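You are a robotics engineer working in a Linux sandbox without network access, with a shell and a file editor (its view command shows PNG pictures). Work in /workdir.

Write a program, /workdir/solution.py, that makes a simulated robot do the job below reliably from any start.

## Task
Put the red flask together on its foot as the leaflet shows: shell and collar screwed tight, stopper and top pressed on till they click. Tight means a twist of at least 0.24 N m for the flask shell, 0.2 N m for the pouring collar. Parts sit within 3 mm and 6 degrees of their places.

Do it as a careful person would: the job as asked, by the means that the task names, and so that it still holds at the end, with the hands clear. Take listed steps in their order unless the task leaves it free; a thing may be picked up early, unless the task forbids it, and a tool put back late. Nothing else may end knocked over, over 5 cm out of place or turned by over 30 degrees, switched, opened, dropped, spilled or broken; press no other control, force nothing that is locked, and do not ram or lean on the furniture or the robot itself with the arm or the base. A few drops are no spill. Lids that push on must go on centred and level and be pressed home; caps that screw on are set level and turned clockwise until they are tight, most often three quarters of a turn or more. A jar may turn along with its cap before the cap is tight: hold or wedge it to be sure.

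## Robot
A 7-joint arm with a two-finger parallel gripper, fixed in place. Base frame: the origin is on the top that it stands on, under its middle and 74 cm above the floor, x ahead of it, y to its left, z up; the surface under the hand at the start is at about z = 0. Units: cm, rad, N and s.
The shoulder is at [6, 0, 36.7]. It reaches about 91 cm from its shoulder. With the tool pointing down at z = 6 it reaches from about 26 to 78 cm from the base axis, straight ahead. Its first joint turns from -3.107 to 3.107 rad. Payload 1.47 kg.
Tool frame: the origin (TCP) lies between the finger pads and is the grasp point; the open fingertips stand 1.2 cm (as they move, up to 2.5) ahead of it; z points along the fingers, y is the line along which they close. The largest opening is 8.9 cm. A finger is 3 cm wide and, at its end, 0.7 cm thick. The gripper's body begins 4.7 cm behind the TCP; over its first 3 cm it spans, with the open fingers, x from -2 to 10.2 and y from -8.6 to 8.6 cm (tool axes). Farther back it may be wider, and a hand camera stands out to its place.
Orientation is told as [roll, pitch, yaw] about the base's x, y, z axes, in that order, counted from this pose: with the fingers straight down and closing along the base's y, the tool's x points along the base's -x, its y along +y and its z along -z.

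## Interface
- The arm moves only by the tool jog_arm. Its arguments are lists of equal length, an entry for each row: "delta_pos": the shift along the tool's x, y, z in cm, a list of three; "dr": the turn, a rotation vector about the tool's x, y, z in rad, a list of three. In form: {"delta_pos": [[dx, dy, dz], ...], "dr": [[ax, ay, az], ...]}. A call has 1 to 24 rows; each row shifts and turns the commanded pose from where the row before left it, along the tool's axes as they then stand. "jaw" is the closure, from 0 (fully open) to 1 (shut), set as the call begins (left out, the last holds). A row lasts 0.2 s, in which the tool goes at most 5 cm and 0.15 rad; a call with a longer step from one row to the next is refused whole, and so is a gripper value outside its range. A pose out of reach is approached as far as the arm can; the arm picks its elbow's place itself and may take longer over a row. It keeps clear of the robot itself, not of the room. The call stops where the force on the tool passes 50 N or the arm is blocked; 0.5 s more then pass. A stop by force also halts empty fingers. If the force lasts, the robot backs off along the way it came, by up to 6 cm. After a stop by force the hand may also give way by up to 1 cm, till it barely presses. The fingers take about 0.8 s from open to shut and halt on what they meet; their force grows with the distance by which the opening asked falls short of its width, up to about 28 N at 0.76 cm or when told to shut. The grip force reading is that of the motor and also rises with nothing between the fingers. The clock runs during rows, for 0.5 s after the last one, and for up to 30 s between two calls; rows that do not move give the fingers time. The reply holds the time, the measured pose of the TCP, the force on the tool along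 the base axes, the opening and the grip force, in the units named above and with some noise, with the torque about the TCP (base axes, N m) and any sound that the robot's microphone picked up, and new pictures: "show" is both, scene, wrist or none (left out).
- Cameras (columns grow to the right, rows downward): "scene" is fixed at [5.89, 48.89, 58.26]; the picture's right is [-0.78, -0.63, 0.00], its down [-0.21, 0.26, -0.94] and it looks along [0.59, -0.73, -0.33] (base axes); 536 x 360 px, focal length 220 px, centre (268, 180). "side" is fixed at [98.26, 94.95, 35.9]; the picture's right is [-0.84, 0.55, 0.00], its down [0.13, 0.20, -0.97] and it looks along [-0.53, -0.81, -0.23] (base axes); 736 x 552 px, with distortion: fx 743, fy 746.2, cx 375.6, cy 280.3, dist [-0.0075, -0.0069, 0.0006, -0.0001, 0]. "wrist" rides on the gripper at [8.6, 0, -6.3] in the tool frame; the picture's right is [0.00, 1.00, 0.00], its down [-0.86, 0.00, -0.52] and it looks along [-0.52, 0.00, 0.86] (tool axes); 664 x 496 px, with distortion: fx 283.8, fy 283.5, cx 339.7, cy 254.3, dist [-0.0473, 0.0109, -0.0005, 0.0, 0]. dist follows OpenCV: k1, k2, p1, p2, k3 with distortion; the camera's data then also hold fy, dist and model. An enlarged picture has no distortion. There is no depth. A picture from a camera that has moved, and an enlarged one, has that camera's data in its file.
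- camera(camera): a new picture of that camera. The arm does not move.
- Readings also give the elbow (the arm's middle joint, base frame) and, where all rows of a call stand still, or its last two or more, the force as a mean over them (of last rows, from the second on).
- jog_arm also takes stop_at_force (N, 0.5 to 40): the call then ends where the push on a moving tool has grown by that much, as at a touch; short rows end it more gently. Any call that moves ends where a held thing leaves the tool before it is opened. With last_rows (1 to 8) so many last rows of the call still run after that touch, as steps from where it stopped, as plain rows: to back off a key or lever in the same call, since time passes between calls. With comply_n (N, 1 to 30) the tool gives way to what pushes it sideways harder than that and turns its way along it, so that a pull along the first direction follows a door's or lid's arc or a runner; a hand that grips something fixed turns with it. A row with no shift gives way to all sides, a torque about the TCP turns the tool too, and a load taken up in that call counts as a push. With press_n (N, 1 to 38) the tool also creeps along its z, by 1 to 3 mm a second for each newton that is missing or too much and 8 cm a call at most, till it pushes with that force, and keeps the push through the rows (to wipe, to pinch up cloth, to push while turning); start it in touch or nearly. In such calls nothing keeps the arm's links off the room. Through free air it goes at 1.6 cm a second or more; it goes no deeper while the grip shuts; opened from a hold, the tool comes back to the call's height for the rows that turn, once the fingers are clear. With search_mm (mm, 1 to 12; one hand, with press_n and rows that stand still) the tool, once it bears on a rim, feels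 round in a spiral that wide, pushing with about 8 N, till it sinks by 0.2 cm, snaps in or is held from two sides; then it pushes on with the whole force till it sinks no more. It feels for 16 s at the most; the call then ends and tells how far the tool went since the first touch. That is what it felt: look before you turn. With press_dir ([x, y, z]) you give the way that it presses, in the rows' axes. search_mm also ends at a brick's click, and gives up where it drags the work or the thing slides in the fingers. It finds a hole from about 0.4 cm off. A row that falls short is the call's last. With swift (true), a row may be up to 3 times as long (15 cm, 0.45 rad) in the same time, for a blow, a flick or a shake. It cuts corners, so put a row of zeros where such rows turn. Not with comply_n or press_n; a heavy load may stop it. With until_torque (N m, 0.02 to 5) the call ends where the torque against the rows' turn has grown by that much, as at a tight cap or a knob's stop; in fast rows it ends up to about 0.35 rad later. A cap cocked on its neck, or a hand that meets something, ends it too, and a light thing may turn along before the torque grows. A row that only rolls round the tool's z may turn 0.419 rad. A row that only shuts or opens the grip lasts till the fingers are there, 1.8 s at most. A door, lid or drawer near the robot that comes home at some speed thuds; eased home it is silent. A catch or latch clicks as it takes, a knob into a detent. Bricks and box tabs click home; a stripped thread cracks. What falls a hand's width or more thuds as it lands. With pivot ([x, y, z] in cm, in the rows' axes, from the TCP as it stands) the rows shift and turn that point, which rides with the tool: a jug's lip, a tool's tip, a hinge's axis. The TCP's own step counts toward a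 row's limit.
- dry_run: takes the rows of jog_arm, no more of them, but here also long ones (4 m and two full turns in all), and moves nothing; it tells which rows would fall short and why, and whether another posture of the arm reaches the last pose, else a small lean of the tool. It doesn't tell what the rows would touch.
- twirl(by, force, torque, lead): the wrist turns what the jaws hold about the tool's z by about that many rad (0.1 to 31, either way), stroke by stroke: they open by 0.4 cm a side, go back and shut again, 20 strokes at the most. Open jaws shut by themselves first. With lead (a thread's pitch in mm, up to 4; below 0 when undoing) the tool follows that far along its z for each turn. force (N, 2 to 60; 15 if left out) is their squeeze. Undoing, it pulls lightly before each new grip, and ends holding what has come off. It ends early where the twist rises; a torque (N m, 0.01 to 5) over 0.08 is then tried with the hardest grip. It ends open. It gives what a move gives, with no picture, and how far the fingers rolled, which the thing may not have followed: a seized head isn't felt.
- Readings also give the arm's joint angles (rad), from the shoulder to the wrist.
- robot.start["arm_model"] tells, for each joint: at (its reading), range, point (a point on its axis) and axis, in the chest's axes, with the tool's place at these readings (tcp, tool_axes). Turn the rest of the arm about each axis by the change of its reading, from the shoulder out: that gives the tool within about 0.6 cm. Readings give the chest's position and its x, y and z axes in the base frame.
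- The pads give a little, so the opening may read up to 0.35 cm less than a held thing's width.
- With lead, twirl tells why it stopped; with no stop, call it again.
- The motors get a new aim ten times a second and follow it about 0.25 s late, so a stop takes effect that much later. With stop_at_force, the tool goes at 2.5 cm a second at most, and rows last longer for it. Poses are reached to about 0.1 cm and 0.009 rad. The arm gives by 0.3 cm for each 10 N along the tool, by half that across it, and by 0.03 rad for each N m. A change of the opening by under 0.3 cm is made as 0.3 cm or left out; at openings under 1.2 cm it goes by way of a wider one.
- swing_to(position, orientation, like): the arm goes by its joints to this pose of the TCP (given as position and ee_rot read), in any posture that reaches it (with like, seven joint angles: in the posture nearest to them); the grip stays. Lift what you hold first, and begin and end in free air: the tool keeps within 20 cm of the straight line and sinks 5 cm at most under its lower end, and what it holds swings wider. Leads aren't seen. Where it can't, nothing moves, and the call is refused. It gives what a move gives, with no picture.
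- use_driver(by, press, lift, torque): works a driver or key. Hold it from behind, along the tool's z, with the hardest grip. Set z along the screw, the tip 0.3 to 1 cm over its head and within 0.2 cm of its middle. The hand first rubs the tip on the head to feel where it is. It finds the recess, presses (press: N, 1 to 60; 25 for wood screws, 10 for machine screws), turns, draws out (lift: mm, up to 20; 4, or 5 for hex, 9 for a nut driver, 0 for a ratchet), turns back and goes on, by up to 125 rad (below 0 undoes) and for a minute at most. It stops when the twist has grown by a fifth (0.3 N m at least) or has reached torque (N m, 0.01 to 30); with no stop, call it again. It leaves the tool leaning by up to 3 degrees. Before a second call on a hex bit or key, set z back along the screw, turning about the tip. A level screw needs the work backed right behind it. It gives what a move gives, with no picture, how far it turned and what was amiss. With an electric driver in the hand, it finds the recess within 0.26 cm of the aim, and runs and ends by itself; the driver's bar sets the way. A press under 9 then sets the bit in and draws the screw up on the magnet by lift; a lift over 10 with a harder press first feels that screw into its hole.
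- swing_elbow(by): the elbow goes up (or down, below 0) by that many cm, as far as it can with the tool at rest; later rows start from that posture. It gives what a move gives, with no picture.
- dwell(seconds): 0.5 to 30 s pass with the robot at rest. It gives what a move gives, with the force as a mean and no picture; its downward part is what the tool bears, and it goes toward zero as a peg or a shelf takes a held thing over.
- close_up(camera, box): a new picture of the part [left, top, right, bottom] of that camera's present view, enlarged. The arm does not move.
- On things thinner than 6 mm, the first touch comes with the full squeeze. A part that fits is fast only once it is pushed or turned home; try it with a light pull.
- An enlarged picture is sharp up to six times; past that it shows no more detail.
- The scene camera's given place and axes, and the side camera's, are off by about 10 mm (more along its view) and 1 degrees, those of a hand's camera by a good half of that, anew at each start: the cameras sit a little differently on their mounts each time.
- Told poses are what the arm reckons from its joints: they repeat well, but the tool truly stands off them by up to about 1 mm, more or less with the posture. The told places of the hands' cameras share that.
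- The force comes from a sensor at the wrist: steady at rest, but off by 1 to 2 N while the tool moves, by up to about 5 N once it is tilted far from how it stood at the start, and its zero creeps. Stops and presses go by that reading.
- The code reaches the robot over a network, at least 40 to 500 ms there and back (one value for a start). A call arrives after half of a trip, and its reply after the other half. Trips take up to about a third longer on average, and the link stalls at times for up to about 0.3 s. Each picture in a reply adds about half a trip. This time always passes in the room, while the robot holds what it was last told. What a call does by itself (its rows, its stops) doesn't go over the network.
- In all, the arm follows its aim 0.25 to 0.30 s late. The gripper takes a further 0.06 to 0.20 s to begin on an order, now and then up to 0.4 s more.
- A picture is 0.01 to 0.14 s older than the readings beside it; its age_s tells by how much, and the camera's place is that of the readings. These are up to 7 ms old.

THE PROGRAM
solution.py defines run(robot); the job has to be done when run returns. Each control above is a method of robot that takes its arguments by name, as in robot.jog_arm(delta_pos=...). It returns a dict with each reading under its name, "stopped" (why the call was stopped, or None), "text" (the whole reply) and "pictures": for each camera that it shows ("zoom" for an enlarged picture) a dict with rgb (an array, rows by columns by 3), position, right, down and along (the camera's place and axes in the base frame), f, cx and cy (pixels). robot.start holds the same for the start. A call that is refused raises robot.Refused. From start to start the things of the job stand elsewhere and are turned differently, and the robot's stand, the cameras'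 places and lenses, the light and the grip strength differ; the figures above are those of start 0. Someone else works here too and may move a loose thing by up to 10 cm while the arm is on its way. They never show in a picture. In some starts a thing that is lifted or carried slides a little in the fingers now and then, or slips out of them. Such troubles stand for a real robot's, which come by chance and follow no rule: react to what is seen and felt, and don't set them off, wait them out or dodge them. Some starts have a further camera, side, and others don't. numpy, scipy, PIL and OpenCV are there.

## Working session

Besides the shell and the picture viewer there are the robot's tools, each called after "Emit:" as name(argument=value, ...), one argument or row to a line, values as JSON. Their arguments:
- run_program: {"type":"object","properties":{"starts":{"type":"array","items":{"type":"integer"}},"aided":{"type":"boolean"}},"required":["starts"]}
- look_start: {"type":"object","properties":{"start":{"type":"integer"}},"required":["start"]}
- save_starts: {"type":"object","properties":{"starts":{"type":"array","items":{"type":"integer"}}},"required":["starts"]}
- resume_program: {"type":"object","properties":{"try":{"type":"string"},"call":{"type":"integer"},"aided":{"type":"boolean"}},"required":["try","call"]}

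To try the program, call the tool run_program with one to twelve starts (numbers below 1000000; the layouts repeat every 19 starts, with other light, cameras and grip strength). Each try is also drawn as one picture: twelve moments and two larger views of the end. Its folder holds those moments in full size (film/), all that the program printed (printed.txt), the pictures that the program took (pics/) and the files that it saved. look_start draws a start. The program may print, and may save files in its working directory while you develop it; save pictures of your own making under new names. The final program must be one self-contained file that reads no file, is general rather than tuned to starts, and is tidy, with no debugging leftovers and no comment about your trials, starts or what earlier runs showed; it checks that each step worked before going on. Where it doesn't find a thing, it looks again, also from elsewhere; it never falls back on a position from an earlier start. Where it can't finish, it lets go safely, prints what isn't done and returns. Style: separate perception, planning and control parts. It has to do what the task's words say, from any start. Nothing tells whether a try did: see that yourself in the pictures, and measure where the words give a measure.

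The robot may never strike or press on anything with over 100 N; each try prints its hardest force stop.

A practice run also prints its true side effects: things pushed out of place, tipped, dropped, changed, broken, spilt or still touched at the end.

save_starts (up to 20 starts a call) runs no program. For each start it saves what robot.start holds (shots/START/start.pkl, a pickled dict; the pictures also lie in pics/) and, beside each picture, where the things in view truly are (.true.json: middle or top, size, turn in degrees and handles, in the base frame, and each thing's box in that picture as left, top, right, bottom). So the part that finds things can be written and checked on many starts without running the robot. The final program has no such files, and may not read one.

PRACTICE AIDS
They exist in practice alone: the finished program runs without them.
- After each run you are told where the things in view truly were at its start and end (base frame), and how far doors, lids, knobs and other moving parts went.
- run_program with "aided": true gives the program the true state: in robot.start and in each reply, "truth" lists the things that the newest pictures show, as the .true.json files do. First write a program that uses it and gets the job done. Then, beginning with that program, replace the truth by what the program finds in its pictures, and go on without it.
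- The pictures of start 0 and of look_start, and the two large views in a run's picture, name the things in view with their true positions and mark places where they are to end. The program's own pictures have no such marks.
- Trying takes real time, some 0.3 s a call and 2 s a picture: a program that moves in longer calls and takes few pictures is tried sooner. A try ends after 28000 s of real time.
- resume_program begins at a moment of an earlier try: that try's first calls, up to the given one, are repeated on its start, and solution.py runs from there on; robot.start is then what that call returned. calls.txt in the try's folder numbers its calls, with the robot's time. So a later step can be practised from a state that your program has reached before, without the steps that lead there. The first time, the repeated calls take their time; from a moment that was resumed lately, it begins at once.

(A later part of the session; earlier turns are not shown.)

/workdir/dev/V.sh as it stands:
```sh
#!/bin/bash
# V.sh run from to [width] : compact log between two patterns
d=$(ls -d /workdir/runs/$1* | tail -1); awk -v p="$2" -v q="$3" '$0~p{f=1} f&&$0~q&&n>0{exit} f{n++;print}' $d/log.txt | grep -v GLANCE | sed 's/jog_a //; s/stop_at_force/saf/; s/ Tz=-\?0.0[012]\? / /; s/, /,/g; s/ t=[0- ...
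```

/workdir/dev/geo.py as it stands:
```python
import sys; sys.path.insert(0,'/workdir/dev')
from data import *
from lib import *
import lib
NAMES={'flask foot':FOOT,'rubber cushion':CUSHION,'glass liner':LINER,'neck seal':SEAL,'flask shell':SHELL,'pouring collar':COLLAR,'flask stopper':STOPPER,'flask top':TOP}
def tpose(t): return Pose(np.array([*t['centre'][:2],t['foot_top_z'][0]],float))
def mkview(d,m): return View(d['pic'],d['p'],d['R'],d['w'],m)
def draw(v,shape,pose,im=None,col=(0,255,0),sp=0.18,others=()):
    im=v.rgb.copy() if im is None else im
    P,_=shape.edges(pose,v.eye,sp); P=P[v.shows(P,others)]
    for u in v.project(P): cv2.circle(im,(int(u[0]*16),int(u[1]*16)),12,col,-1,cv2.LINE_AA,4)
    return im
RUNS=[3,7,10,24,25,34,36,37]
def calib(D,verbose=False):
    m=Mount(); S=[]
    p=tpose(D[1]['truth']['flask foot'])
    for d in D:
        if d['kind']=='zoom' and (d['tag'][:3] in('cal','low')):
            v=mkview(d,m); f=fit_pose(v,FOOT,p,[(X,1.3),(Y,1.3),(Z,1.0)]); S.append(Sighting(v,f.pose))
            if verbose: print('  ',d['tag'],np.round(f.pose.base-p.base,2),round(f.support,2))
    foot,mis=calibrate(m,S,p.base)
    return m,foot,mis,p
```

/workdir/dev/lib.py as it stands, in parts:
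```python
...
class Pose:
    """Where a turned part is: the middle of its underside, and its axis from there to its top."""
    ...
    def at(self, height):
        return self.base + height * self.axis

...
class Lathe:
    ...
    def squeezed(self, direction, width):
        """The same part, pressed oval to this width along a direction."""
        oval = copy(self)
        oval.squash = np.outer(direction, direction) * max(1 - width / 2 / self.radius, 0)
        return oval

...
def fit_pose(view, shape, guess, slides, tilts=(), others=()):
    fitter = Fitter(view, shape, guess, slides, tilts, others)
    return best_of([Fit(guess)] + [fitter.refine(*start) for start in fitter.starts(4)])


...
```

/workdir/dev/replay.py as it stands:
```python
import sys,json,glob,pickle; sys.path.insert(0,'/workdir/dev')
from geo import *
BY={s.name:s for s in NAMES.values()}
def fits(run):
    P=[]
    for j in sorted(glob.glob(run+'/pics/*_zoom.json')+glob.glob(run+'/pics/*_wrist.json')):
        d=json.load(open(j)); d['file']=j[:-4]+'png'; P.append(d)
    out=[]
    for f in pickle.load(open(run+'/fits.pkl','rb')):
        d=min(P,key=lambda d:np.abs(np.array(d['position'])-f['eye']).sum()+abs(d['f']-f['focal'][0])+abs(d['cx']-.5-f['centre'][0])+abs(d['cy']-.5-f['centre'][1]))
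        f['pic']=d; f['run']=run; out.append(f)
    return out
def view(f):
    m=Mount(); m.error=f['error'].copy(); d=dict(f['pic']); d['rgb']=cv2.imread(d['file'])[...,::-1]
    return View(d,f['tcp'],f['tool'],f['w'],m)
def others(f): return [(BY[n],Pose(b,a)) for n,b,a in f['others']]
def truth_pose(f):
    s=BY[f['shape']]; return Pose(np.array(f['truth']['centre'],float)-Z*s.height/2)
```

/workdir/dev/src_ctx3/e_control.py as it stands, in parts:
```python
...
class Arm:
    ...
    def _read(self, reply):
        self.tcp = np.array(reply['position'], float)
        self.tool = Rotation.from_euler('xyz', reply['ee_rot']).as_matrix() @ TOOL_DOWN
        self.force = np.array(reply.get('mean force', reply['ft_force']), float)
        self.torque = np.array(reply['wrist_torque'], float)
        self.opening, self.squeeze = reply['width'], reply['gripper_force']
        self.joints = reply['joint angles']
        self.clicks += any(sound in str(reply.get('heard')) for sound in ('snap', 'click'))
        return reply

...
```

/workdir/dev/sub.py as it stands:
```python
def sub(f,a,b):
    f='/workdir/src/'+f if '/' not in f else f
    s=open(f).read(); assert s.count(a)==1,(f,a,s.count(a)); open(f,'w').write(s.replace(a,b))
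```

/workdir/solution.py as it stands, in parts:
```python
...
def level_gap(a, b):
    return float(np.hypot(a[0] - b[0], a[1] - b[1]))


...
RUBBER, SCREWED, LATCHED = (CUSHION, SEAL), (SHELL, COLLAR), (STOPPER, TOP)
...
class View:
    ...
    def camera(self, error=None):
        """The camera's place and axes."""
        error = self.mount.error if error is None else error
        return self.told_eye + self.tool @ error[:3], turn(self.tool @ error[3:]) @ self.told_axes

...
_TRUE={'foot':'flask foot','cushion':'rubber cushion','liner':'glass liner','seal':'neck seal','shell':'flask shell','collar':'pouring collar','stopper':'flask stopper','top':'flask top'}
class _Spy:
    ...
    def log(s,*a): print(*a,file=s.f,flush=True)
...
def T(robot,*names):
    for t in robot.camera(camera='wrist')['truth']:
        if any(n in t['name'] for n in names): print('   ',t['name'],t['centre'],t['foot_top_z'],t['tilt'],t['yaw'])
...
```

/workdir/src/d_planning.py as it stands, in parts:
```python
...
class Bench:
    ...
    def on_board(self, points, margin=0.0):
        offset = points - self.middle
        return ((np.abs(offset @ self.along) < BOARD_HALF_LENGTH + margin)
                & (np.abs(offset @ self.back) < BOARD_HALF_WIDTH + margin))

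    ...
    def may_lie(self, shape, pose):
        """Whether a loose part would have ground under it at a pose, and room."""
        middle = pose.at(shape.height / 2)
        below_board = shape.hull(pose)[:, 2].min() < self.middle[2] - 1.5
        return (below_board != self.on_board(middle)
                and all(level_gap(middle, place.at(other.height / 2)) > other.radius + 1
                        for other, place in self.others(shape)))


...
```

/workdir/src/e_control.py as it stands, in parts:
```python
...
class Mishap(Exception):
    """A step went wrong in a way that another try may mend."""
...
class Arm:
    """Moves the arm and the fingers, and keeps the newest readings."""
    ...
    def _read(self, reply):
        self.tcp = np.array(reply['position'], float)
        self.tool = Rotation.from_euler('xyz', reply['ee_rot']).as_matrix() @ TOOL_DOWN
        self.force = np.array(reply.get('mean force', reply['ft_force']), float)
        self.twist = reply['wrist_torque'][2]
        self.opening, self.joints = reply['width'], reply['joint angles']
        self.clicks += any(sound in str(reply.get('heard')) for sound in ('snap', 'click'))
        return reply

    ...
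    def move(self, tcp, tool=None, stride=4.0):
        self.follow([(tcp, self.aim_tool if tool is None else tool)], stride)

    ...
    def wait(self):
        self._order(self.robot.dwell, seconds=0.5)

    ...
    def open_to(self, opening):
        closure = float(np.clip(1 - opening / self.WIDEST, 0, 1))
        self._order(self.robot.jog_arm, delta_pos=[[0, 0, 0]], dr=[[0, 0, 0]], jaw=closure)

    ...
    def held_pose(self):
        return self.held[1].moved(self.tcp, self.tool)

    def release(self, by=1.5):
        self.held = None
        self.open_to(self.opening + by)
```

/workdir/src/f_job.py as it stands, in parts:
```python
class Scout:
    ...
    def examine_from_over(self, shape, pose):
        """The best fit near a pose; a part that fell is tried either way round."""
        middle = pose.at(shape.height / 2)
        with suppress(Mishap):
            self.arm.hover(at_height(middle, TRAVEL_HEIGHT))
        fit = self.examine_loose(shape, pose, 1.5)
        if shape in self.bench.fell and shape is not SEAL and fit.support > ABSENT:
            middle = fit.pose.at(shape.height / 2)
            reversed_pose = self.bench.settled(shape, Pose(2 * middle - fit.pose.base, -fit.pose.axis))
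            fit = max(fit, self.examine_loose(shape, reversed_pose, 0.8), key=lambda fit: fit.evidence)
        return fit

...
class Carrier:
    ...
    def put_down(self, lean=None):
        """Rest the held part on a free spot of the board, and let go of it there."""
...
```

```bash
cd /workdir && cat dev/ev.py | head -50; ls runs/033_start16/pics | head -20; cat runs/033_start16/pics/$(ls runs/033_start16/pics | grep json | sed -n 3p) | head -c 700
```

```text
# ev.py runglob : refit every recorded fit, compare to truth
import sys; sys.path.insert(0,'/workdir/dev')
from replay import *
import time,collections
from multiprocessing import Pool
def one(run):
    F=[f for f in fits(run) if f['truth'] and f['shape']!='foot']
    E=np.array([Pose(*f['pose']).at(BY[f['shape']].height/2)-f['truth']['centre'] for f in F]); out=[]
    cal=[f['error'] for f in F][-1]
    good=np.array([(f['error']==cal).all() and f['support']>.55 for f in F]); off=np.median(E[good],0) if good.any() else np.zeros(3)
    for f in F:
        s=BY[f['shape']]; v=view(f); g=Pose(*f['guess'])
        held=len(f['tilts'])==2 and abs(f['tilts'][0][0][0])<.999 and abs(f['tilts'][0][0][1])<.999 or (len(f['tilts'])==2 and f['tilts'][1][1]==.02)
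        m=s.squeezed(v.tool[:,1],f['w']) if held and s in(CUSHION,SEAL) else s
        t=time.process_time(); r=lib.fit_pose(v,m,g,f['slides'],f['tilts'],others(f)); t=time.process_time()-t
        e=r.pose.at(s.height/2)-f['truth']['centre']-off
        there=np.linalg.norm((g.at(s.height/2)-f['truth']['centre'])[:2])<max(x[1] for x in f['slides'])+.3
        kind='far' if f['slides'][0][1]>2 else 'held' if held else 'flask' if f['tilts'] else 'pick'
        out.append((run[-2:],f['n'],s.name,kind,there,r.support,e,np.degrees(r.pose.tilt)-f['truth']['tilt'],t,f['support']))
    return out
if __name__=='__main__':
    R=sum(Pool(2).map(one,sorted(sum([glob.glob('/workdir/runs/'+a) for a in sys.argv[1:]],[]))),[])
    G=collections.defaultdict(list)
    for r in R:
        if r[4]: G[r[2],r[3]].append(r)
    for n in BY:
        line=''
        for k in('far','pick','held','flask'):
            g=G.get((n,k))
            if g: S=np.array([r[5] for r in g]); e=np.array([np.linalg.norm(r[6]) for r in g]); line+=f' | {k} {S.min():.2f}/{np.median(S):.2f} e{np.median(e):.2f}/{e.max():.2f}'
        if line: print(f'{n:8s}',line)
    print('absent',np.round(sorted([r[5] for r in R if not r[4]])[::-1][:12],2),'time',round(np.mean([r[8] for r in R]),3),round(max(r[8] for r in R),2))
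    for r in R:
        if r[4] and r[3]!='far' and (np.linalg.norm(r[6])>.24 or abs(r[7])>1.6): print(*r[:4],round(r[5],2),np.round(r[6],2),round(r[7],1))
185_zoom.json
185_zoom.png
187_wrist.json
187_wrist.png
190_wrist.json
190_wrist.png
192_zoom.json
192_zoom.png
195_zoom.json
195_zoom.png
201_zoom.json
201_zoom.png
202_wrist.json
202_wrist.png
205_zoom.json
205_zoom.png
211_zoom.json
211_zoom.png
212_wrist.json
212_wrist.png
{"position": [57.54, 16.88, 28.76], "right": [0.7866, -0.4913, -0.3739], "down": [-0.2879, -0.8276, 0.4819], "along": [-0.5462, -0.2715, -0.7925], "f": 283.8, "cx": 339.7, "cy": 254.3, "fy": 283.5, "dist": [-0.0473, 0.0109, -0.0005, 0.0, 0], "model": "radial", "age_s": 0.035}
```

```bash
cd /workdir && cat dev/replay.py; cat > /tmp/sq.py <<'E'
import sys; sys.path.insert(0,'/workdir/dev')
from replay import *
rows=[]
for run in sorted(glob.glob('/workdir/runs/030*')+glob.glob('/workdir/runs/029*')):
    F=[f for f in fits(run) if f['truth'] and f['shape']!='foot']
    E=np.array([Pose(*f['pose']).at(BY[f['shape']].height/2)-f['truth']['centre'] for f in F])
    cal=[f['error'] for f in F][-1]
    good=np.array([(f['error']==cal).all() and f['support']>.55 for f in F]); off=np.median(E[good],0)
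    for f in F:
        if f['shape']!=sys.argv[1] or not(len(f['tilts'])==2 and f['tilts'][1][1]==.02) or f['support']<.5: continue
        s=BY[f['shape']]; v=view(f); g=Pose(*f['guess']); r_=[f['w']]
        for w in (f['w'],f['w']+0.05,f['w']+.1,9):
            r=lib.fit_pose(v,s.squeezed(v.tool[:,1],w),g,f['slides'],f['tilts'],others(f))
            e=v.tool.T@(r.pose.at(s.height/2)-f['truth']['centre']-off); r_+=[r.support,e[0],e[2]]
        rows.append(r_)
R=np.array(rows); np.set_printoptions(precision=2,suppress=True,linewidth=150)
for w in np.unique(R[:,0]): print((R[:,0]==w).sum(),R[R[:,0]==w].mean(0))
print(R.mean(0)); print(R.std(0))
E
OMP_NUM_THREADS=1 python3 /tmp/sq.py seal; OMP_NUM_THREADS=1 python3 /tmp/sq.py cushion
```

```text
import sys,json,glob,pickle; sys.path.insert(0,'/workdir/dev')
from geo import *
BY={s.name:s for s in NAMES.values()}
def fits(run):
    P=[]
    for j in sorted(glob.glob(run+'/pics/*_zoom.json')+glob.glob(run+'/pics/*_wrist.json')):
        d=json.load(open(j)); d['file']=j[:-4]+'png'; P.append(d)
    out=[]
    for f in pickle.load(open(run+'/fits.pkl','rb')):
        d=min(P,key=lambda d:np.abs(np.array(d['position'])-f['eye']).sum()+abs(d['f']-f['focal'][0])+abs(d['cx']-.5-f['centre'][0])+abs(d['cy']-.5-f['centre'][1]))
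        f['pic']=d; f['run']=run; out.append(f)
    return out
def view(f):
    m=Mount(); m.error=f['error'].copy(); d=dict(f['pic']); d['rgb']=cv2.imread(d['file'])[...,::-1]
    return View(d,f['tcp'],f['tool'],f['w'],m)
def others(f): return [(BY[n],Pose(b,a)) for n,b,a in f['others']]
def truth_pose(f):
    s=BY[f['shape']]; return Pose(np.array(f['truth']['centre'],float)-Z*s.height/2)
6 [ 4.39  0.64  0.06 -0.03  0.63 -0.02  0.05  0.61 -0.1   0.12  0.6  -0.12  0.14]
5 [ 4.4   0.66  0.03 -0.05  0.65 -0.05  0.03  0.63 -0.13  0.1   0.63 -0.13  0.1 ]
12 [ 4.41  0.65  0.04 -0.03  0.64 -0.04  0.05  0.62 -0.1   0.11  0.62 -0.1   0.11]
4 [ 4.44  0.65  0.02 -0.03  0.63 -0.06  0.04  0.63 -0.07  0.05  0.63 -0.07  0.05]
4 [ 4.45  0.62 -0.04  0.02  0.6  -0.11  0.1   0.6  -0.11  0.1   0.6  -0.11  0.1 ]
[ 4.41  0.64  0.03 -0.03  0.63 -0.05  0.05  0.62 -0.1   0.1   0.62 -0.11  0.11]
[0.02 0.03 0.04 0.03 0.03 0.04 0.03 0.03 0.03 0.04 0.03 0.03 0.04]
2 [ 4.2   0.59  0.05 -0.03  0.62 -0.03  0.04  0.62 -0.09  0.1   0.52 -0.65  0.59]
2 [ 4.21  0.67  0.06  0.03  0.66  0.    0.09  0.64 -0.07  0.15  0.54 -0.57  0.61]
2 [ 4.3   0.63  0.06  0.    0.63 -0.01  0.06  0.61 -0.08  0.12  0.5  -0.43  0.4 ]
2 [ 4.31  0.63  0.06 -0.04  0.64 -0.01  0.02  0.63 -0.08  0.09  0.52 -0.42  0.38]
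9 [ 4.32  0.65  0.04 -0.01  0.67 -0.02  0.04  0.65 -0.09  0.11  0.54 -0.36  0.36]
10 [ 4.33  0.65 -0.   -0.02  0.65 -0.07  0.05  0.62 -0.15  0.12  0.54 -0.45  0.38]
5 [ 4.35  0.65  0.03 -0.02  0.66 -0.04  0.04  0.63 -0.11  0.11  0.55 -0.35  0.34]
3 [ 4.36  0.64 -0.01  0.01  0.64 -0.06  0.06  0.61 -0.12  0.11  0.55 -0.27  0.24]
[ 4.32  0.65  0.02 -0.01  0.65 -0.04  0.05  0.63 -0.11  0.11  0.54 -0.41  0.39]
[0.04 0.03 0.04 0.03 0.03 0.04 0.03 0.03 0.05 0.03 0.02 0.11 0.11]
```

```bash
cd /workdir && cat > /tmp/sq2.py <<'E'
import sys; sys.path.insert(0,'/workdir/dev')
from replay import *
np.set_printoptions(precision=2,suppress=True,linewidth=150)
for run in sorted(glob.glob('/workdir/runs/03[123]*')):
    for f in fits(run):
        if f['shape']!='seal' or not(len(f['tilts'])==2 and f['tilts'][1][1]==.02) or f['support']<.5: continue
        s=BY[f['shape']]; v=view(f); g=Pose(*f['guess']); r_=[f['w']]
        for w in (f['w'],f['w']+0.05,f['w']+.1,9):
            r=lib.fit_pose(v,s.squeezed(v.tool[:,1],w),g,f['slides'],f['tilts'],others(f))
            e=v.tool.T@(r.pose.at(s.height/2)-f['truth']['centre']-np.array([0.02,0.04,0.07])); r_+=[r.support,e[0],e[2]]
        print(np.array(r_))
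E
OMP_NUM_THREADS=1 python3 /tmp/sq2.py
```

```text
Traceback (most recent call last):
  File "/tmp/sq2.py", line 5, in <module>
    for f in fits(run):
             ~~~~^^^^^
  File "/workdir/dev/replay.py", line 9, in fits
    for f in pickle.load(open(run+'/fits.pkl','rb')):
                         ~~~~^^^^^^^^^^^^^^^^^^^^^^
FileNotFoundError: [Errno 2] No such file or directory: '/workdir/runs/031_start16/fits.pkl'
```

```bash
cd /workdir && sed -i 's/03\[123\]/03[23]/' /tmp/sq2.py && OMP_NUM_THREADS=1 python3 /tmp/sq2.py
```

```text
[ 4.4   0.6   0.22 -0.24  0.61  0.14 -0.15  0.62  0.06 -0.06  0.62  0.06 -0.06]
[ 4.4   0.61  0.22 -0.18  0.61  0.15 -0.1   0.61  0.07 -0.01  0.61  0.07 -0.01]
[ 4.4   0.58  0.14 -0.17  0.58  0.07 -0.09  0.58 -0.01 -0.    0.58 -0.01 -0.  ]
[ 4.4   0.6   0.14 -0.24  0.61  0.07 -0.16  0.61 -0.01 -0.07  0.61 -0.01 -0.07]
[ 4.45  0.62  0.12 -0.1   0.62  0.04 -0.01  0.62  0.04 -0.01  0.62  0.04 -0.01]
[ 4.45  0.61  0.12 -0.07  0.61  0.04  0.01  0.61  0.04  0.01  0.61  0.04  0.01]
```

```bash
cd /workdir && cat > /tmp/p.py <<'E'
import sys; sys.path.insert(0,'/workdir/dev')
from sub import sub
sub('e_control.py','''        self.opening, self.joints = reply['width'], reply['joint angles']
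''','''        self.opening, self.squeeze = reply['width'], reply['gripper_force']
        self.joints = reply['joint angles']
''')
sub('e_control.py','''    def release(self, by=1.5):
''','''    def feels_part(self):
        """Whether something is between the fingers; a light hold is tightened to tell."""
        if self.squeeze < 3:
            self.open_to(self.opening - 0.5)
        return self.squeeze > 1.5 and self.opening > 0.3

    def release(self, by=1.5):
''')
sub('f_job.py','''        with suppress(Mishap):
            if arm.held:
                self.carrier.put_down()
        with suppress(Mishap):
            arm.release()
            arm.move(''','''        with suppress(Mishap):
            if arm.held:
                self.bench.fell.add(arm.held[0])
                if arm.feels_part():
                    self.carrier.put_down()
        with suppress(Mishap):
            arm.release()
            arm.move(''')
sub('d_planning.py','''        """Whether a loose part would have ground under it at a pose, and room."""
''','''        """Whether a loose part would be in reach at a pose, with ground under it and room."""
''')
sub('d_planning.py','''        return (below_board != self.on_board(middle)
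''','''        return (22 < level_gap(middle, 0 * Z) < 82 and below_board != self.on_board(middle)
''')
E
python3 /tmp/p.py
cat > dev/trouble.py <<'E'

_DROPS=%s
def _trouble(spy):
    import zlib
    rng=np.random.default_rng(zlib.crc32(np.ascontiguousarray(spy.start['pictures']['wrist']['rgb']).tobytes()))
    todo={k:rng.uniform(0.15,0.95) for k,p in _DROPS.items() if rng.random()<p}
    spy.log('DROPS',todo); follow0=Arm.follow
    def follow(self,waypoints,stride=4.0):
        if self.held and self.held[0].name in todo and len(waypoints)>8 and stride>2 and stride<2.1:
            shape=self.held[0]; k=int(todo.pop(shape.name)*len(waypoints))
            follow0(self,waypoints[:k+1],stride); w=self.opening
            spy.log('!! EMULATED DROP',shape.name,np.round(self.held_pose().base,1)); print('drop',shape.name,np.round(self.held_pose().base,1))
            held=self.held; self.held=None
            self.open_to(w+0.8); self.wait(); self.wait()
            for t in spy.camera(camera='wrist').get('truth',[]):
                if t['name']==_TRUE[shape.name]: spy.log('!! NOW',t['centre'],t['tilt']); print('   now',t['centre'],t['tilt'])
            if shape in RUBBER:
                self.open_to(w); self.held=held
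                return follow0(self,waypoints[k:],stride)
            self.bench.fell.add(shape)
            raise Mishap('it slipped out of the fingers')
        return follow0(self,waypoints,stride)
    Arm.follow=follow
E
cat > dev/drop.sh <<'E'
#!/bin/bash
cd /workdir; dev/build.sh dev; python3 - "$1" <<'P'
import sys
open('/workdir/solution.py','a').write(open('/workdir/dev/trouble.py').read()%sys.argv[1])
P
python3 -m py_compile solution.py
E
chmod +x dev/drop.sh; dev/drop.sh "dict(cushion=.3,liner=.5,seal=.5,shell=.5,collar=.5,stopper=.5,top=.5)"
```

```text
(no output)
```

Emit:
run_program(
  starts=[0,1,2,3,4,5],
  aided=true,
)

```text
start 0: the program ran to its end; ended at 1386 s after 799 calls; force stops 0; side effects: none; picture: runs/034_start0/film.png
truly, at the start (base frame, cm): rubber cushion middle [54.0, 32.3, 3.3], turned -135.0 degrees; glass liner middle [44.4, 5.8, 9.3], turned -135.0 degrees; neck seal middle [60.7, 38.3, 3.7], turned -135.0 degrees; flask shell middle [36.6, -2.0, 9.8], turned -135.0 degrees; pouring collar middle [35.6, 14.6, 3.7], turned -135.0 degrees; flask stopper middle [29.2, 8.3, 4.2], turned -135.0 degrees; flask top middle [63.9, 28.1, 4.8], turned -135.0 degrees; flask foot middle [49.0, 18.9, 3.5], turned -135.0 degrees; flask board middle [49.0, 18.9, 1.8], turned -135.0 degrees
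truly, at the end (base frame, cm): rubber cushion middle [49.0, 18.9, 3.8], turned -90.0 degrees; glass liner middle [49.0, 18.9, 10.2], turned -68.0 degrees; neck seal middle [52.8, 25.3, 3.2], turned -135.0 degrees; flask shell middle [36.6, -2.0, 9.8], turned -135.0 degrees; pouring collar middle [35.6, 14.6, 3.7], turned -135.0 degrees; flask stopper middle [29.2, 8.3, 4.2], turned -135.0 degrees; flask top middle [63.9, 28.1, 4.8], turned -135.0 degrees; flask foot middle [49.1, 18.9, 3.5], turned -135.0 degrees; flask board middle [49.0, 18.9, 1.8], turned -135.0 degrees; flask leaflet middle [82.5, 15.0, 13.3], turned -136.0 degrees
drop cushion [52.  27.3  5.2]
   now [52.1, 27.3, 3.3] 0
The cushion: it is not seen in the fingers; looking again.
drop seal [52.7 25.5 19.2]
   now [52.8, 25.3, 3.2] 13
The seal: it is not seen in the fingers; looking again.
The seal: it is no longer where it was; looking again.
The seal: it is no longer where it was; looking again.
The seal: it is no longer where it was; looking again.
The seal: it is no longer where it was; looking again.
The seal: it is no longer where it was; looking again.
The seal: it is no longer where it was; looking again.
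The seal: it is no longer where it was; looking again.
The seal: it is no longer where it was; looking again.
The seal: it is no longer where it was; looking again.
The seal: it is no longer where it was; looking again.
The seal: it is no longer where it was; looking again.
The seal: it is no longer where it was; looking again.
The seal: it is no longer where it was; looking again.
The seal: it is no longer where it was; looking again.
The seal: it is no longer where it was; looking again.
The seal: it is no longer where it was; looking again.
The seal: it is no longer where it was; looking again.
The seal: it is no longer where it was; looking again.
The seal: it is no longer where it was; looking again.
The seal: it is no longer where it was; looking again.
The seal: it is no longer where it was; looking again.
The seal: it is no longer where it was; looking again.
The seal: it is no longer where it was; looking again.
The seal: it is no longer where it was; looking again.
The seal: it is no longer where it was; looking again.
The seal: it is no longer where it was; looking again.
Not done: seal, shell, collar, stopper, top (too many tries).

start 1: the program ran to its end; ended at 1531 s after 875 calls; force stops 0; side effects: none; picture: runs/034_start1/film.png
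truly, at the start (base frame, cm): rubber cushion middle [54.0, 32.3, 3.3], turned -135.0 degrees; glass liner middle [44.4, 5.8, 9.3], turned -135.0 degrees; neck seal middle [60.7, 38.3, 3.7], turned -135.0 degrees; flask shell middle [36.6, -2.0, 9.8], turned -135.0 degrees; pouring collar middle [35.6, 14.6, 3.7], turned -135.0 degrees; flask stopper middle [29.2, 8.3, 4.2], turned -135.0 degrees; flask top middle [63.9, 28.1, 4.8], turned -135.0 degrees; flask foot middle [49.0, 18.9, 3.5], turned -135.0 degrees; flask board middle [49.0, 18.9, 1.8], turned -135.0 degrees
truly, at the end (base frame, cm): rubber cushion middle [51.4, 25.7, 3.8], turned -136.0 degrees; glass liner middle [44.4, 5.8, 9.3], turned -135.0 degrees; neck seal middle [60.7, 38.3, 3.7], turned -135.0 degrees; flask shell middle [36.6, -2.0, 9.8], turned -135.0 degrees; pouring collar middle [35.6, 14.6, 3.7], turned -135.0 degrees; flask stopper middle [29.2, 8.3, 4.2], turned -135.0 degrees; flask top middle [63.9, 28.1, 4.8], turned -135.0 degrees; flask foot middle [49.0, 18.9, 3.5], turned -135.0 degrees; flask board middle [49.0, 18.9, 1.8], turned -135.0 degrees; flask leaflet middle [86.4, 20.1, 13.3], turned -136.0 degrees
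The cushion: it slipped out of the fingers; looking again.
drop cushion [51.4 25.6  6. ]
   now [51.4, 25.7, 3.8] 13
The cushion: it is not seen in the fingers; looking again.
The cushion: it is no longer where it was; looking again.
The cushion: it is no longer where it was; looking again.
The cushion: it is no longer where it was; looking again.
The cushion: it is no longer where it was; looking again.
The cushion: it is no longer where it was; looking again.
The cushion: it is no longer where it was; looking again.
The cushion: it is no longer where it was; looking again.
The cushion: it is no longer where it was; looking again.
The cushion: it is no longer where it was; looking again.
The cushion: it is no longer where it was; looking again.
The cushion: it is no longer where it was; looking again.
The cushion: it is no longer where it was; looking again.
The cushion: it is no longer where it was; looking again.
The cushion: it is no longer where it was; looking again.
The cushion: it is no longer where it was; looking again.
The cushion: it is no longer where it was; looking again.
The cushion: it is no longer where it was; looking again.
The cushion: it is no longer where it was; looking again.
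The cushion: it is no longer where it was; looking again.
The cushion: it is no longer where it was; looking again.
The cushion: it is no longer where it was; looking again.
The cushion: it is no longer where it was; looking again.
The cushion: it is no longer where it was; looking again.
The cushion: it is no longer where it was; looking again.
The cushion: it is no longer where it was; looking again.
The cushion: it is no longer where it was; looking again.
The cushion: it is no longer where it was; looking again.
The cushion: it is no longer where it was; looking again.
Not done: cushion, liner, seal, shell, collar, stopper, top (too many tries).

start 2: the program ran to its end; ended at 601 s after 367 calls; force stops 0; side effects: none; picture: runs/034_start2/film.png
truly, at the start (base frame, cm): rubber cushion middle [54.0, 32.3, 3.3], turned -135.0 degrees; glass liner middle [44.4, 5.8, 9.3], turned -135.0 degrees; neck seal middle [60.7, 38.3, 3.7], turned -135.0 degrees; flask shell middle [36.6, -2.0, 9.8], turned -135.0 degrees; pouring collar middle [35.6, 14.6, 3.7], turned -135.0 degrees; flask stopper middle [29.2, 8.3, 4.2], turned -135.0 degrees; flask top middle [63.9, 28.1, 4.8], turned -135.0 degrees; flask foot middle [49.0, 18.9, 3.5], turned -135.0 degrees; flask board middle [49.0, 18.9, 1.8], turned -135.0 degrees
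truly, at the end (base frame, cm): rubber cushion middle [49.0, 18.9, 3.8], turned -137.0 degrees; glass liner middle [49.1, 18.9, 10.2], turned -68.0 degrees; neck seal middle [49.1, 18.9, 15.9], turned -137.0 degrees; flask shell middle [49.0, 18.9, 10.8], turned -136.0 degrees; pouring collar middle [49.0, 18.9, 17.9], turned -167.0 degrees; flask stopper middle [49.0, 18.9, 19.1], turned -135.0 degrees; flask top middle [49.0, 18.9, 19.5], turned -139.0 degrees; flask foot middle [49.0, 18.9, 3.5], turned -137.0 degrees; flask board middle [49.0, 18.9, 1.8], turned -135.0 degrees; flask leaflet middle [88.5, 21.4, 13.3], turned -137.0 degrees
The cushion: it is no longer where it was; looking again.
drop shell [40.3  4.6  4.3]
   now [40.2, 4.2, 9.8] 0
The shell: it slipped out of the fingers; looking again.
drop collar [45.6 17.9 19.7]
   now [29.0, 18.1, 3.7] 0
The collar: it slipped out of the fingers; looking again.
The flask is assembled.

start 3: the program ran to its end; ended at 648 s after 353 calls; force stops 0; side effects: none; picture: runs/034_start3/film.png
truly, at the start (base frame, cm): rubber cushion middle [61.0, 25.2, 3.3], turned -135.0 degrees; glass liner middle [51.5, -1.3, 9.3], turned -135.0 degrees; neck seal middle [67.7, 31.2, 3.7], turned -135.0 degrees; flask shell middle [43.7, -9.1, 9.8], turned -135.0 degrees; pouring collar middle [42.6, 7.6, 3.7], turned -135.0 degrees; flask stopper middle [36.3, 1.2, 4.2], turned -135.0 degrees; flask top middle [70.9, 21.0, 4.8], turned -135.0 degrees; flask foot middle [56.1, 11.8, 3.5], turned -135.0 degrees; flask board middle [56.1, 11.8, 1.8], turned -135.0 degrees
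truly, at the end (base frame, cm): rubber cushion middle [56.1, 11.8, 3.8], turned -136.0 degrees; glass liner middle [56.1, 11.7, 10.2], turned -72.0 degrees; neck seal middle [56.2, 11.7, 15.9], turned -72.0 degrees; flask shell middle [56.1, 11.8, 10.8], turned -137.0 degrees; pouring collar middle [56.1, 11.8, 17.9], turned -137.0 degrees; flask stopper middle [56.1, 11.8, 19.1], turned -135.0 degrees; flask top middle [56.1, 11.8, 19.5], turned -68.0 degrees; flask foot middle [56.1, 11.8, 3.5], turned -137.0 degrees; flask board middle [56.1, 11.8, 1.8], turned -135.0 degrees; flask leaflet middle [90.9, 10.7, 13.3], turned -135.0 degrees
drop seal [61.  19.9 19.2]
   now [60.9, 20.0, 2.7] 0
The seal: it is not seen in the fingers; looking again.
drop top [65.8 18.1 18. ]
   now [65.9, 18.0, 4.8] 0
The top: it slipped out of the fingers; looking again.
The flask is assembled.

start 4: the program ran to its end; ended at 654 s after 275 calls; force stops 0; side effects: none; picture: runs/034_start4/film.png
truly, at the start (base frame, cm): rubber cushion middle [57.5, 21.7, 3.3], turned -135.0 degrees; glass liner middle [47.9, -4.8, 9.3], turned -135.0 degrees; neck seal middle [64.2, 27.7, 3.7], turned -135.0 degrees; flask shell middle [40.2, -12.6, 9.8], turned -135.0 degrees; pouring collar middle [39.1, 4.0, 3.7], turned -135.0 degrees; flask stopper middle [32.7, -2.3, 4.2], turned -135.0 degrees; flask top middle [67.4, 17.5, 4.8], turned -135.0 degrees; flask foot middle [52.5, 8.3, 3.5], turned -135.0 degrees; flask board middle [52.5, 8.3, 1.8], turned -135.0 degrees
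truly, at the end (base frame, cm): rubber cushion middle [53.2, 12.8, 4.6], turned -153.0 degrees; glass liner middle [47.9, -4.8, 9.3], turned -135.0 degrees; neck seal middle [64.2, 27.7, 3.7], turned -135.0 degrees; flask shell middle [40.2, -12.6, 9.8], turned -135.0 degrees; pouring collar middle [39.1, 4.0, 3.7], turned -135.0 degrees; flask stopper middle [32.7, -2.3, 4.2], turned -135.0 degrees; flask top middle [67.4, 17.5, 4.8], turned -135.0 degrees; flask foot middle [52.6, 8.3, 3.5], turned -135.0 degrees; flask board middle [52.5, 8.3, 1.8], turned -135.0 degrees; flask leaflet middle [91.5, 10.0, 13.3], turned -137.0 degrees
drop cushion [53.8 11.7  5.9]
   now [53.2, 12.7, 4.7] 51
The cushion: it is not seen in the fingers; looking again.
The cushion: the arm did not get there (out of reach); looking again.
Not done: cushion, liner, seal, shell, collar, stopper, top (the cushion was not found).

start 5: the program ran to its end; ended at 618 s after 330 calls; force stops 0; side effects: none; picture: runs/034_start5/film.png
truly, at the start (base frame, cm): rubber cushion middle [54.0, 25.2, 3.3], turned -135.0 degrees; glass liner middle [44.4, -1.3, 9.3], turned -135.0 degrees; neck seal middle [60.7, 31.3, 3.7], turned -135.0 degrees; flask shell middle [36.6, -9.1, 9.8], turned -135.0 degrees; pouring collar middle [35.6, 7.6, 3.7], turned -135.0 degrees; flask stopper middle [29.2, 1.2, 4.2], turned -135.0 degrees; flask top middle [63.9, 21.0, 4.8], turned -135.0 degrees
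truly, at the end (base frame, cm): rubber cushion middle [49.0, 11.8, 3.8], turned -135.0 degrees; glass liner middle [49.1, 11.9, 10.2], turned -67.0 degrees; neck seal middle [49.1, 11.9, 15.9], turned -135.0 degrees; flask shell middle [43.7, 3.0, 10.2], turned -135.0 degrees; pouring collar middle [35.6, 7.6, 3.7], turned -135.0 degrees; flask stopper middle [29.2, 1.2, 4.2], turned -135.0 degrees; flask top middle [63.9, 21.0, 4.8], turned -135.0 degrees; flask foot middle [49.0, 11.8, 3.5], turned -135.0 degrees; flask board middle [49.0, 11.8, 1.8], turned -135.0 degrees; flask leaflet middle [85.2, 10.6, 13.3], turned -132.0 degrees
drop cushion [48.9 11.7  6. ]
   now [49.0, 11.8, 3.8] 0
The cushion: it is not seen in the fingers; looking again.
drop shell [44.2  3.7  6. ]
   now [43.7, 3.0, 10.2] 7
The shell: it slipped out of the fingers; looking again.
The shell: the arm did not get there (out of reach); looking again.
Not done: shell, collar, stopper, top (the shell was not found).
```

```bash
cd /workdir && for r in 0 1 4 5; do ls runs/034_start$r/film | tail -3; done; python3 - <<'E'
import glob,cv2,numpy as np
ims=[]
for r,pat in ((0,None),(1,None),(4,None),(5,None)):
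    f=sorted(glob.glob(f'/workdir/runs/034_start{r}/pics/*_wrist.png'))
    print(len(f),f[-1])
E
dev/V.sh 034_start0 "EMULATED DROP seal" "xxx" 170 | sed -n 1,60p | grep -v "jaw\|dwell"
```

```text
09_1001s.png
10_1174s.png
11_1386s.png
09_1114s.png
10_1302s.png
11_1531s.png
09_399s.png
10_505s.png
11_654s.png
09_369s.png
10_477s.png
11_618s.png
126 /workdir/runs/034_start0/pics/849_wrist.png
128 /workdir/runs/034_start1/pics/923_wrist.png
33 /workdir/runs/034_start4/pics/286_wrist.png
35 /workdir/runs/034_start5/pics/344_wrist.png
!! EMULATED DROP seal [52.7 25.5 19.2]
!! NOW [52.8,25.3,3.2] 13
140 n=5 p=[48.91,18.94,20.16] e=[0.002,0.002,-0.789] F=[-0.2,0.0,0.2] w=4.4 g=0.1
   FIT@141 seal 0.18 ev -47 base [48.41,19.43,17.6] axis [0.02,-0.02,1.0] moved [0.67,0.01,0.9] err [-4.38,-5.88,14.7] tilt 13
!! set_on Mishap('it is not seen in the fingers')
== let_go (call 141)
144 n=2 p=[48.88,18.91,24.17] e=[0.0,-0.007,-0.789] F=[-0.4,-0.4,0.2] w=5.4 g=0.1
== locate seal (call 144)
146 n=7 p=[37.54,10.36,32.4] e=[0.004,0.0,-0.785] F=[-0.1,-0.2,0.0] w=8.88 g=0.0
148 n=8 p=[57.37,30.22,32.38] e=[0.0,0.0,-0.786] F=[-0.1,0.4,-0.2] w=8.88 g=0.0
150 n=4 p=[47.46,20.21,32.33] e=[0.004,0.0,-0.787] F=[-0.4,-0.1,0.4] w=8.88 g=0.1
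== likely_places seal   (call 151)
   PLACES [(53.1,25.4,2.4,0.0,0.0,1.0),(60.7,38.2,3.4,0.0,0.0,1.0),(53.1,14.0,3.4,0.0,0.0,1.0),(69.7,6.4,0.0,0.0,0.0,1.0),(72.9,14.0,0.0,0.0,0.0,1.0)]
152 n=5 p=[53.01,25.36,22.94] e=[-0.002,0.002,-0.787] F=[-0.4,-0.2,0.0] w=8.88 g=0.0
   FIT@153 seal 0.43 ev 6 base [52.89,25.28,2.41] axis [0.0,0.0,1.0] moved [0.05,-0.19,0.03] err [0.09,-0.02,-0.49] tilt 13
154 n=4 p=[60.61,38.24,22.9] e=[0.0,0.0,-0.785] F=[-0.4,-0.3,0.0] w=8.88 g=0.1
   FIT@155 seal 0.22 ev -44 base [60.59,38.2,3.45] axis [0.0,0.0,1.0] moved [0.07,-0.04,-0.01] err [7.79,12.9,0.55] tilt 13
156 n=7 p=[53.02,14.0,22.96] e=[0.004,0.0,-0.785] F=[-0.3,-0.3,0.4] w=8.88 g=0.1
   FIT@157 seal 0.10 ev -49 base [53.01,14.01,3.44] axis [0.0,0.0,1.0] moved [0.05,-0.01,0.0] err [0.21,-11.29,0.54] tilt 13
158 n=5 p=[69.62,6.43,22.97] e=[0.002,0.0,-0.785] F=[-0.5,0.2,0.1] w=8.88 g=0.2
   FIT@159 seal 0.18 ev -55 base [68.33,7.77,0.03] axis [0.0,0.0,1.0] moved [1.93,0.04,0.01] err [15.53,-17.53,-2.87] tilt 13
160 n=3 p=[72.85,13.98,22.91] e=[0.002,0.0,-0.785] F=[-0.1,0.2,0.0] w=8.88 g=0.0
   FIT@161 seal 0.17 ev -56 base [72.0,13.92,0.04] axis [0.0,0.0,1.0] moved [0.57,-0.65,-0.0] err [19.2,-11.38,-2.86] tilt 13
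== pick seal (call 161)
163 n=9 p=[52.91,25.28,22.93] e=[0.005,0.0,-1.967] F=[-0.2,0.0,0.0] w=6.47 g=0.0
165 n=4 p=[52.88,25.26,8.27] e=[0.005,0.0,-1.965] F=[0.2,-0.1,0.2] w=6.47 g=0.1
   FIT@166 seal 0.34 ev -17 base [52.67,25.24,2.42] axis [0.0,0.0,1.0] moved [-0.12,-0.19,-0.01] err [-0.13,-0.06,-0.48] tilt 13
!! pick Mishap('it is no longer where it was')
== let_go (call 166)
168 n=8 p=[52.87,25.36,23.0] e=[0.002,0.001,-1.965] F=[-0.5,-0.3,0.2] w=7.99 g=0.1
== locate seal (call 168)
170 n=12 p=[37.54,10.44,32.42] e=[0.005,-0.004,-0.785] F=[-0.3,-0.2,0.2] w=8.88 g=0.1
172 n=8 p=[57.41,30.22,32.36] e=[-0.002,-0.002,-0.787] F=[-0.5,0.0,0.3] w=8.88 g=0.0
174 n=4 p=[47.52,20.3,32.35] e=[0.002,-0.002,-0.787] F=[-0.5,-0.3,0.4] w=8.88 g=0.0
== likely_places seal   (call 175)
   PLACES [(53.1,25.4,2.4,0.0,0.0,1.0),(60.7,38.4,2.4,0.0,0.0,1.0),(69.7,6.6,0.0,0.0,0.0,1.0),(72.9,14.0,0.0,0.0,0.0,1.0),(53.1,14.0,2.4,0.0,0.0,1.0)]
176 n=5 p=[52.99,25.45,22.9] e=[-0.004,-0.002,-0.787] F=[-0.1,0.0,0.2] w=8.88 g=0.2
   FIT@177 seal 0.43 ev 5 base [52.89,25.25,2.41] axis [0.0,0.0,1.0] moved [0.03,-0.21,0.03] err [0.09,-0.05,-0.49] tilt 13
178 n=4 p=[60.65,38.41,22.99] e=[-0.004,-0.002,-0.787] F=[-0.2,0.0,0.5] w=8.88 g=0.0
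   FIT@179 seal 0.25 ev -36 base [60.86,38.11,2.45] axis [0.0,0.0,1.0] moved [-0.33,-0.05,-0.01] err [8.06,12.81,-0.45] tilt 13
180 n=9 p=[69.67,6.56,22.96] e=[0.0,0.0,-0.787] F=[-0.1,-0.4,0.3] w=8.88 g=0.0
   FIT@181 seal 0.22 ev -43 base [68.15,7.98,0.03] axis [0.0,0.0,1.0] moved [2.05,-0.08,0.01] err [15.35,-17.32,-2.87] tilt 13
182 n=3 p=[72.91,13.94,22.96] e=[-0.002,-0.002,-0.787] F=[-0.2,-0.4,0.1] w=8.88 g=0.1
   FIT@183 seal 0.16 ev -60 base [71.83,14.33,0.03] axis [0.0,0.0,1.0] moved [0.97,-0.49,0.01] err [19.03,-10.97,-2.87] tilt 13
184 n=5 p=[53.04,14.0,22.93] e=[0.004,-0.005,-0.787] F=[-0.4,-0.1,0.7] w=8.88 g=0.1
   FIT@185 seal 0.10 ev -32 base [52.43,14.45,2.44] axis [0.0,0.0,1.0] moved [0.77,-0.12,-0.0] err [-0.37,-10.85,-0.46] tilt 13
== pick seal (call 185)
187 n=9 p=[52.95,25.25,23.01] e=[-0.002,-0.003,-1.965] F=[-0.2,0.0,0.4] w=6.47 g=0.0
189 n=4 p=[52.91,25.25,8.23] e=[-0.002,-0.003,-1.964] F=[-0.1,-0.1,0.3] w=6.47 g=0.1
```

View /workdir/runs/034_start4/film.png

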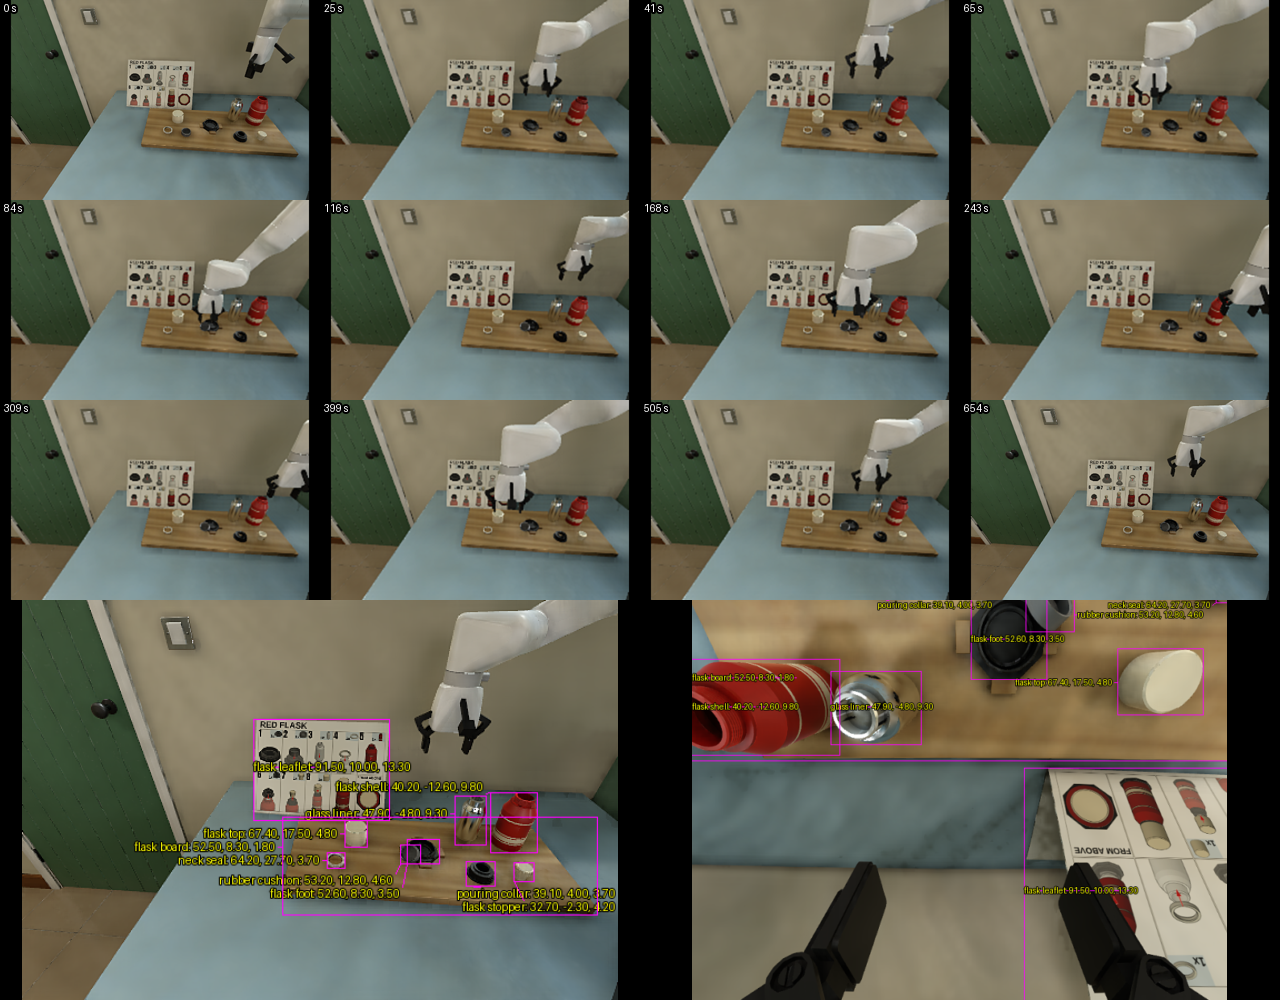

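```bash
cd /workdir && for r in 4 5; do grep -B3 "did not get there" runs/034_start$r/log.txt | grep -v "^==\|FIT" | cut -c1-330 | head -5; done; dev/V.sh 034_start5 "EMULATED DROP shell" "find_on" 170 | grep "FIT\|PLACES" | head; dev/V.sh 034_start1 "== pick cushion" "== locate" 170 | tail -12;  dev/V.sh 034_start3 "EMULATED DROP seal" "== pick shell" 170 | grep -A30 "== pick" | grep "FIT\|saf\|==" 
```

```text
150 jog_a jaw=0.26 n=1 t=324.1 p=[60.82,16.26,22.98] e=[0.002,-0.005,-0.791] F=[-0.5,-0.2,0.2] Tz=0.01 w=6.55 g=0.0 j7=-1.941
151 jog_a n=16 t=326.7 p=[70.81,12.48,22.95] e=[-0.189,-0.173,-1.503] F=[0.1,-0.3,0.4] Tz=0.0 w=6.55 g=0.2 j7=-1.375 out of reach, approached as far as the arm can: row 8 (row 8: the arm is stretched; short by 0.8 cm and 0.052 
!! raise_up Mishap('the arm did not get there (out of reach)')
205 jog_a jaw=0.0 n=1 t=298.4 p=[36.97,21.42,23.01] e=[0.004,0.002,-0.787] F=[-0.3,0.4,-0.4] Tz=0.01 w=8.89 g=0.0 j7=-1.89
206 jog_a n=8 t=300.7 p=[37.05,2.44,32.41] e=[0.005,0.002,-0.787] F=[-0.5,0.3,-0.5] Tz=0.0 w=8.89 g=0.1 j7=-2.421
208 jog_a n=8 t=303.2 p=[56.88,22.19,32.38] e=[0.0,0.002,-0.787] F=[-0.6,0.4,-0.6] Tz=0.02 w=8.89 g=0.1 j7=-1.827
!! locate Mishap('the arm did not get there (out of reach)')
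   PLACES [(43.3,2.2,2.4,0.0,0.0,1.0),(43.5,3.4,17.2,0.0,0.0,-1.0),(69.7,3.0,14.8,0.0,0.0,-1.0),(71.9,1.4,0.0,0.0,0.0,1.0),(80.7,-6.6,14.8,0.0,0.0,-1.0)]
   FIT@184 shell 0.24 ev -134 base [43.48,2.51,2.39] axis [0.0,0.0,1.0] moved [0.1,0.36,0.03] err [-0.22,-0.49,-0.41] tilt 7
   FIT@186 shell 0.25 ev -83 base [43.73,3.38,17.24] axis [0.0,0.0,-1.0] moved [-0.17,0.15,-0.03] err [0.03,0.38,-0.36] tilt 7
   FIT@188 shell 0.24 ev -89 base [70.18,2.71,14.8] axis [0.0,0.0,-1.0] moved [-0.54,0.15,0.0] err [26.48,-0.29,-2.8] tilt 7
   FIT@190 shell 0.17 ev -180 base [70.4,2.67,0.05] axis [0.0,0.0,1.0] moved [1.96,-0.16,-0.04] err [26.7,-0.33,-2.75] tilt 7
   FIT@192 shell 0.10 ev -171 base [81.52,-5.66,14.8] axis [0.0,0.0,-1.0] moved [0.08,1.25,0.01] err [37.82,-8.66,-2.8] tilt 7
41 n=4 p=[54.04,32.29,8.67] e=[-0.002,0.0,-0.785] F=[0.2,0.4,0.6] w=6.6 g=0.0
   FIT@42 cushion 0.68 ev 83 base [53.97,32.3,2.38] axis [0.0,0.0,1.0] moved [0.02,0.02,-0.04] err [-0.03,0.0,-0.02] tilt 0
43 n=1 p=[53.99,32.28,8.78] e=[0.0,0.0,-0.785] F=[0.0,0.5,0.1] w=6.6 g=0.0
44 saf=4 n=7 p=[54.04,32.28,5.65] e=[0.0,0.0,-0.785] F=[0.3,0.3,0.3] w=6.6 g=0.1
   FIT@45 cushion 0.66 ev 76 base [53.96,32.31,2.41] axis [0.0,0.0,1.0] moved [0.02,-0.0,-0.02] err [-0.04,0.01,0.01] tilt 0
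46 n=1 p=[53.89,32.33,5.61] e=[0.0,0.0,-0.785] F=[0.3,0.3,0.2] w=6.6 g=0.0
47 jaw=0.52 n=1 p=[53.9,32.32,5.63] e=[-0.002,0.0,-0.785] F=[0.3,0.3,0.2] w=4.23 g=0.2
48 n=7 p=[53.9,32.33,5.72] e=[0.0,0.0,-0.785] F=[0.3,0.3,0.0] w=4.32 g=1.7 stopped in row 1: the held thing left the tool
!! pick Mishap('it slipped out of the fingers')
== let_go (call 48)
49 jaw=0.35 n=1 p=[53.9,32.32,5.71] e=[0.0,0.0,-0.785] F=[0.3,0.3,0.2] w=5.8 g=0.1
50 n=9 p=[53.87,32.3,23.05] e=[0.0,0.0,-0.785] F=[0.1,0.3,0.1] w=5.8 g=0.1
== pick seal (call 119)
   FIT@124 seal 0.74 ev 74 base [60.84,20.12,2.39] axis [0.0,0.0,1.0] moved [-0.01,0.0,0.02] err [-0.06,0.12,-0.01] tilt 0
126 saf=4 n=7 p=[60.85,20.19,4.89] e=[0.002,0.005,-1.951] F=[0.4,-0.1,0.0] w=6.48 g=0.0
   FIT@127 seal 0.71 ev 67 base [60.83,20.13,2.39] axis [0.0,0.0,1.0] moved [-0.0,-0.01,-0.01] err [-0.07,0.13,-0.01] tilt 0
   FIT@133 seal 0.65 ev 48 base [60.79,20.19,4.12] axis [-0.004,-0.012,1.0] moved [0.12,-0.04,0.01] err [-0.01,0.18,0.12] tilt 0
== set_on seal (call 134)
   FIT@136 seal 0.63 ev 44 base [56.12,12.0,18.28] axis [-0.006,-0.004,1.0] moved [-0.07,0.04,0.18] err [-0.08,0.19,0.08] tilt 1
139 saf=2 n=7 p=[56.1,11.91,19.5] e=[0.009,-0.004,-0.775] F=[0.3,-0.2,0.4] w=4.4 g=0.1 TOUCH
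   FIT@142 seal 0.70 ev 59 base [56.2,11.91,16.64] axis [-0.012,-0.001,1.0] moved [-0.04,0.03,0.18] err [-0.1,0.11,0.04] tilt 1
== fasten seal  (call 142)
147 saf=2 n=13 p=[56.2,11.96,19.63] e=[0.001,0.005,-0.766] F=[0.5,0.0,0.6] w=3.81 g=0.3 TOUCH
```

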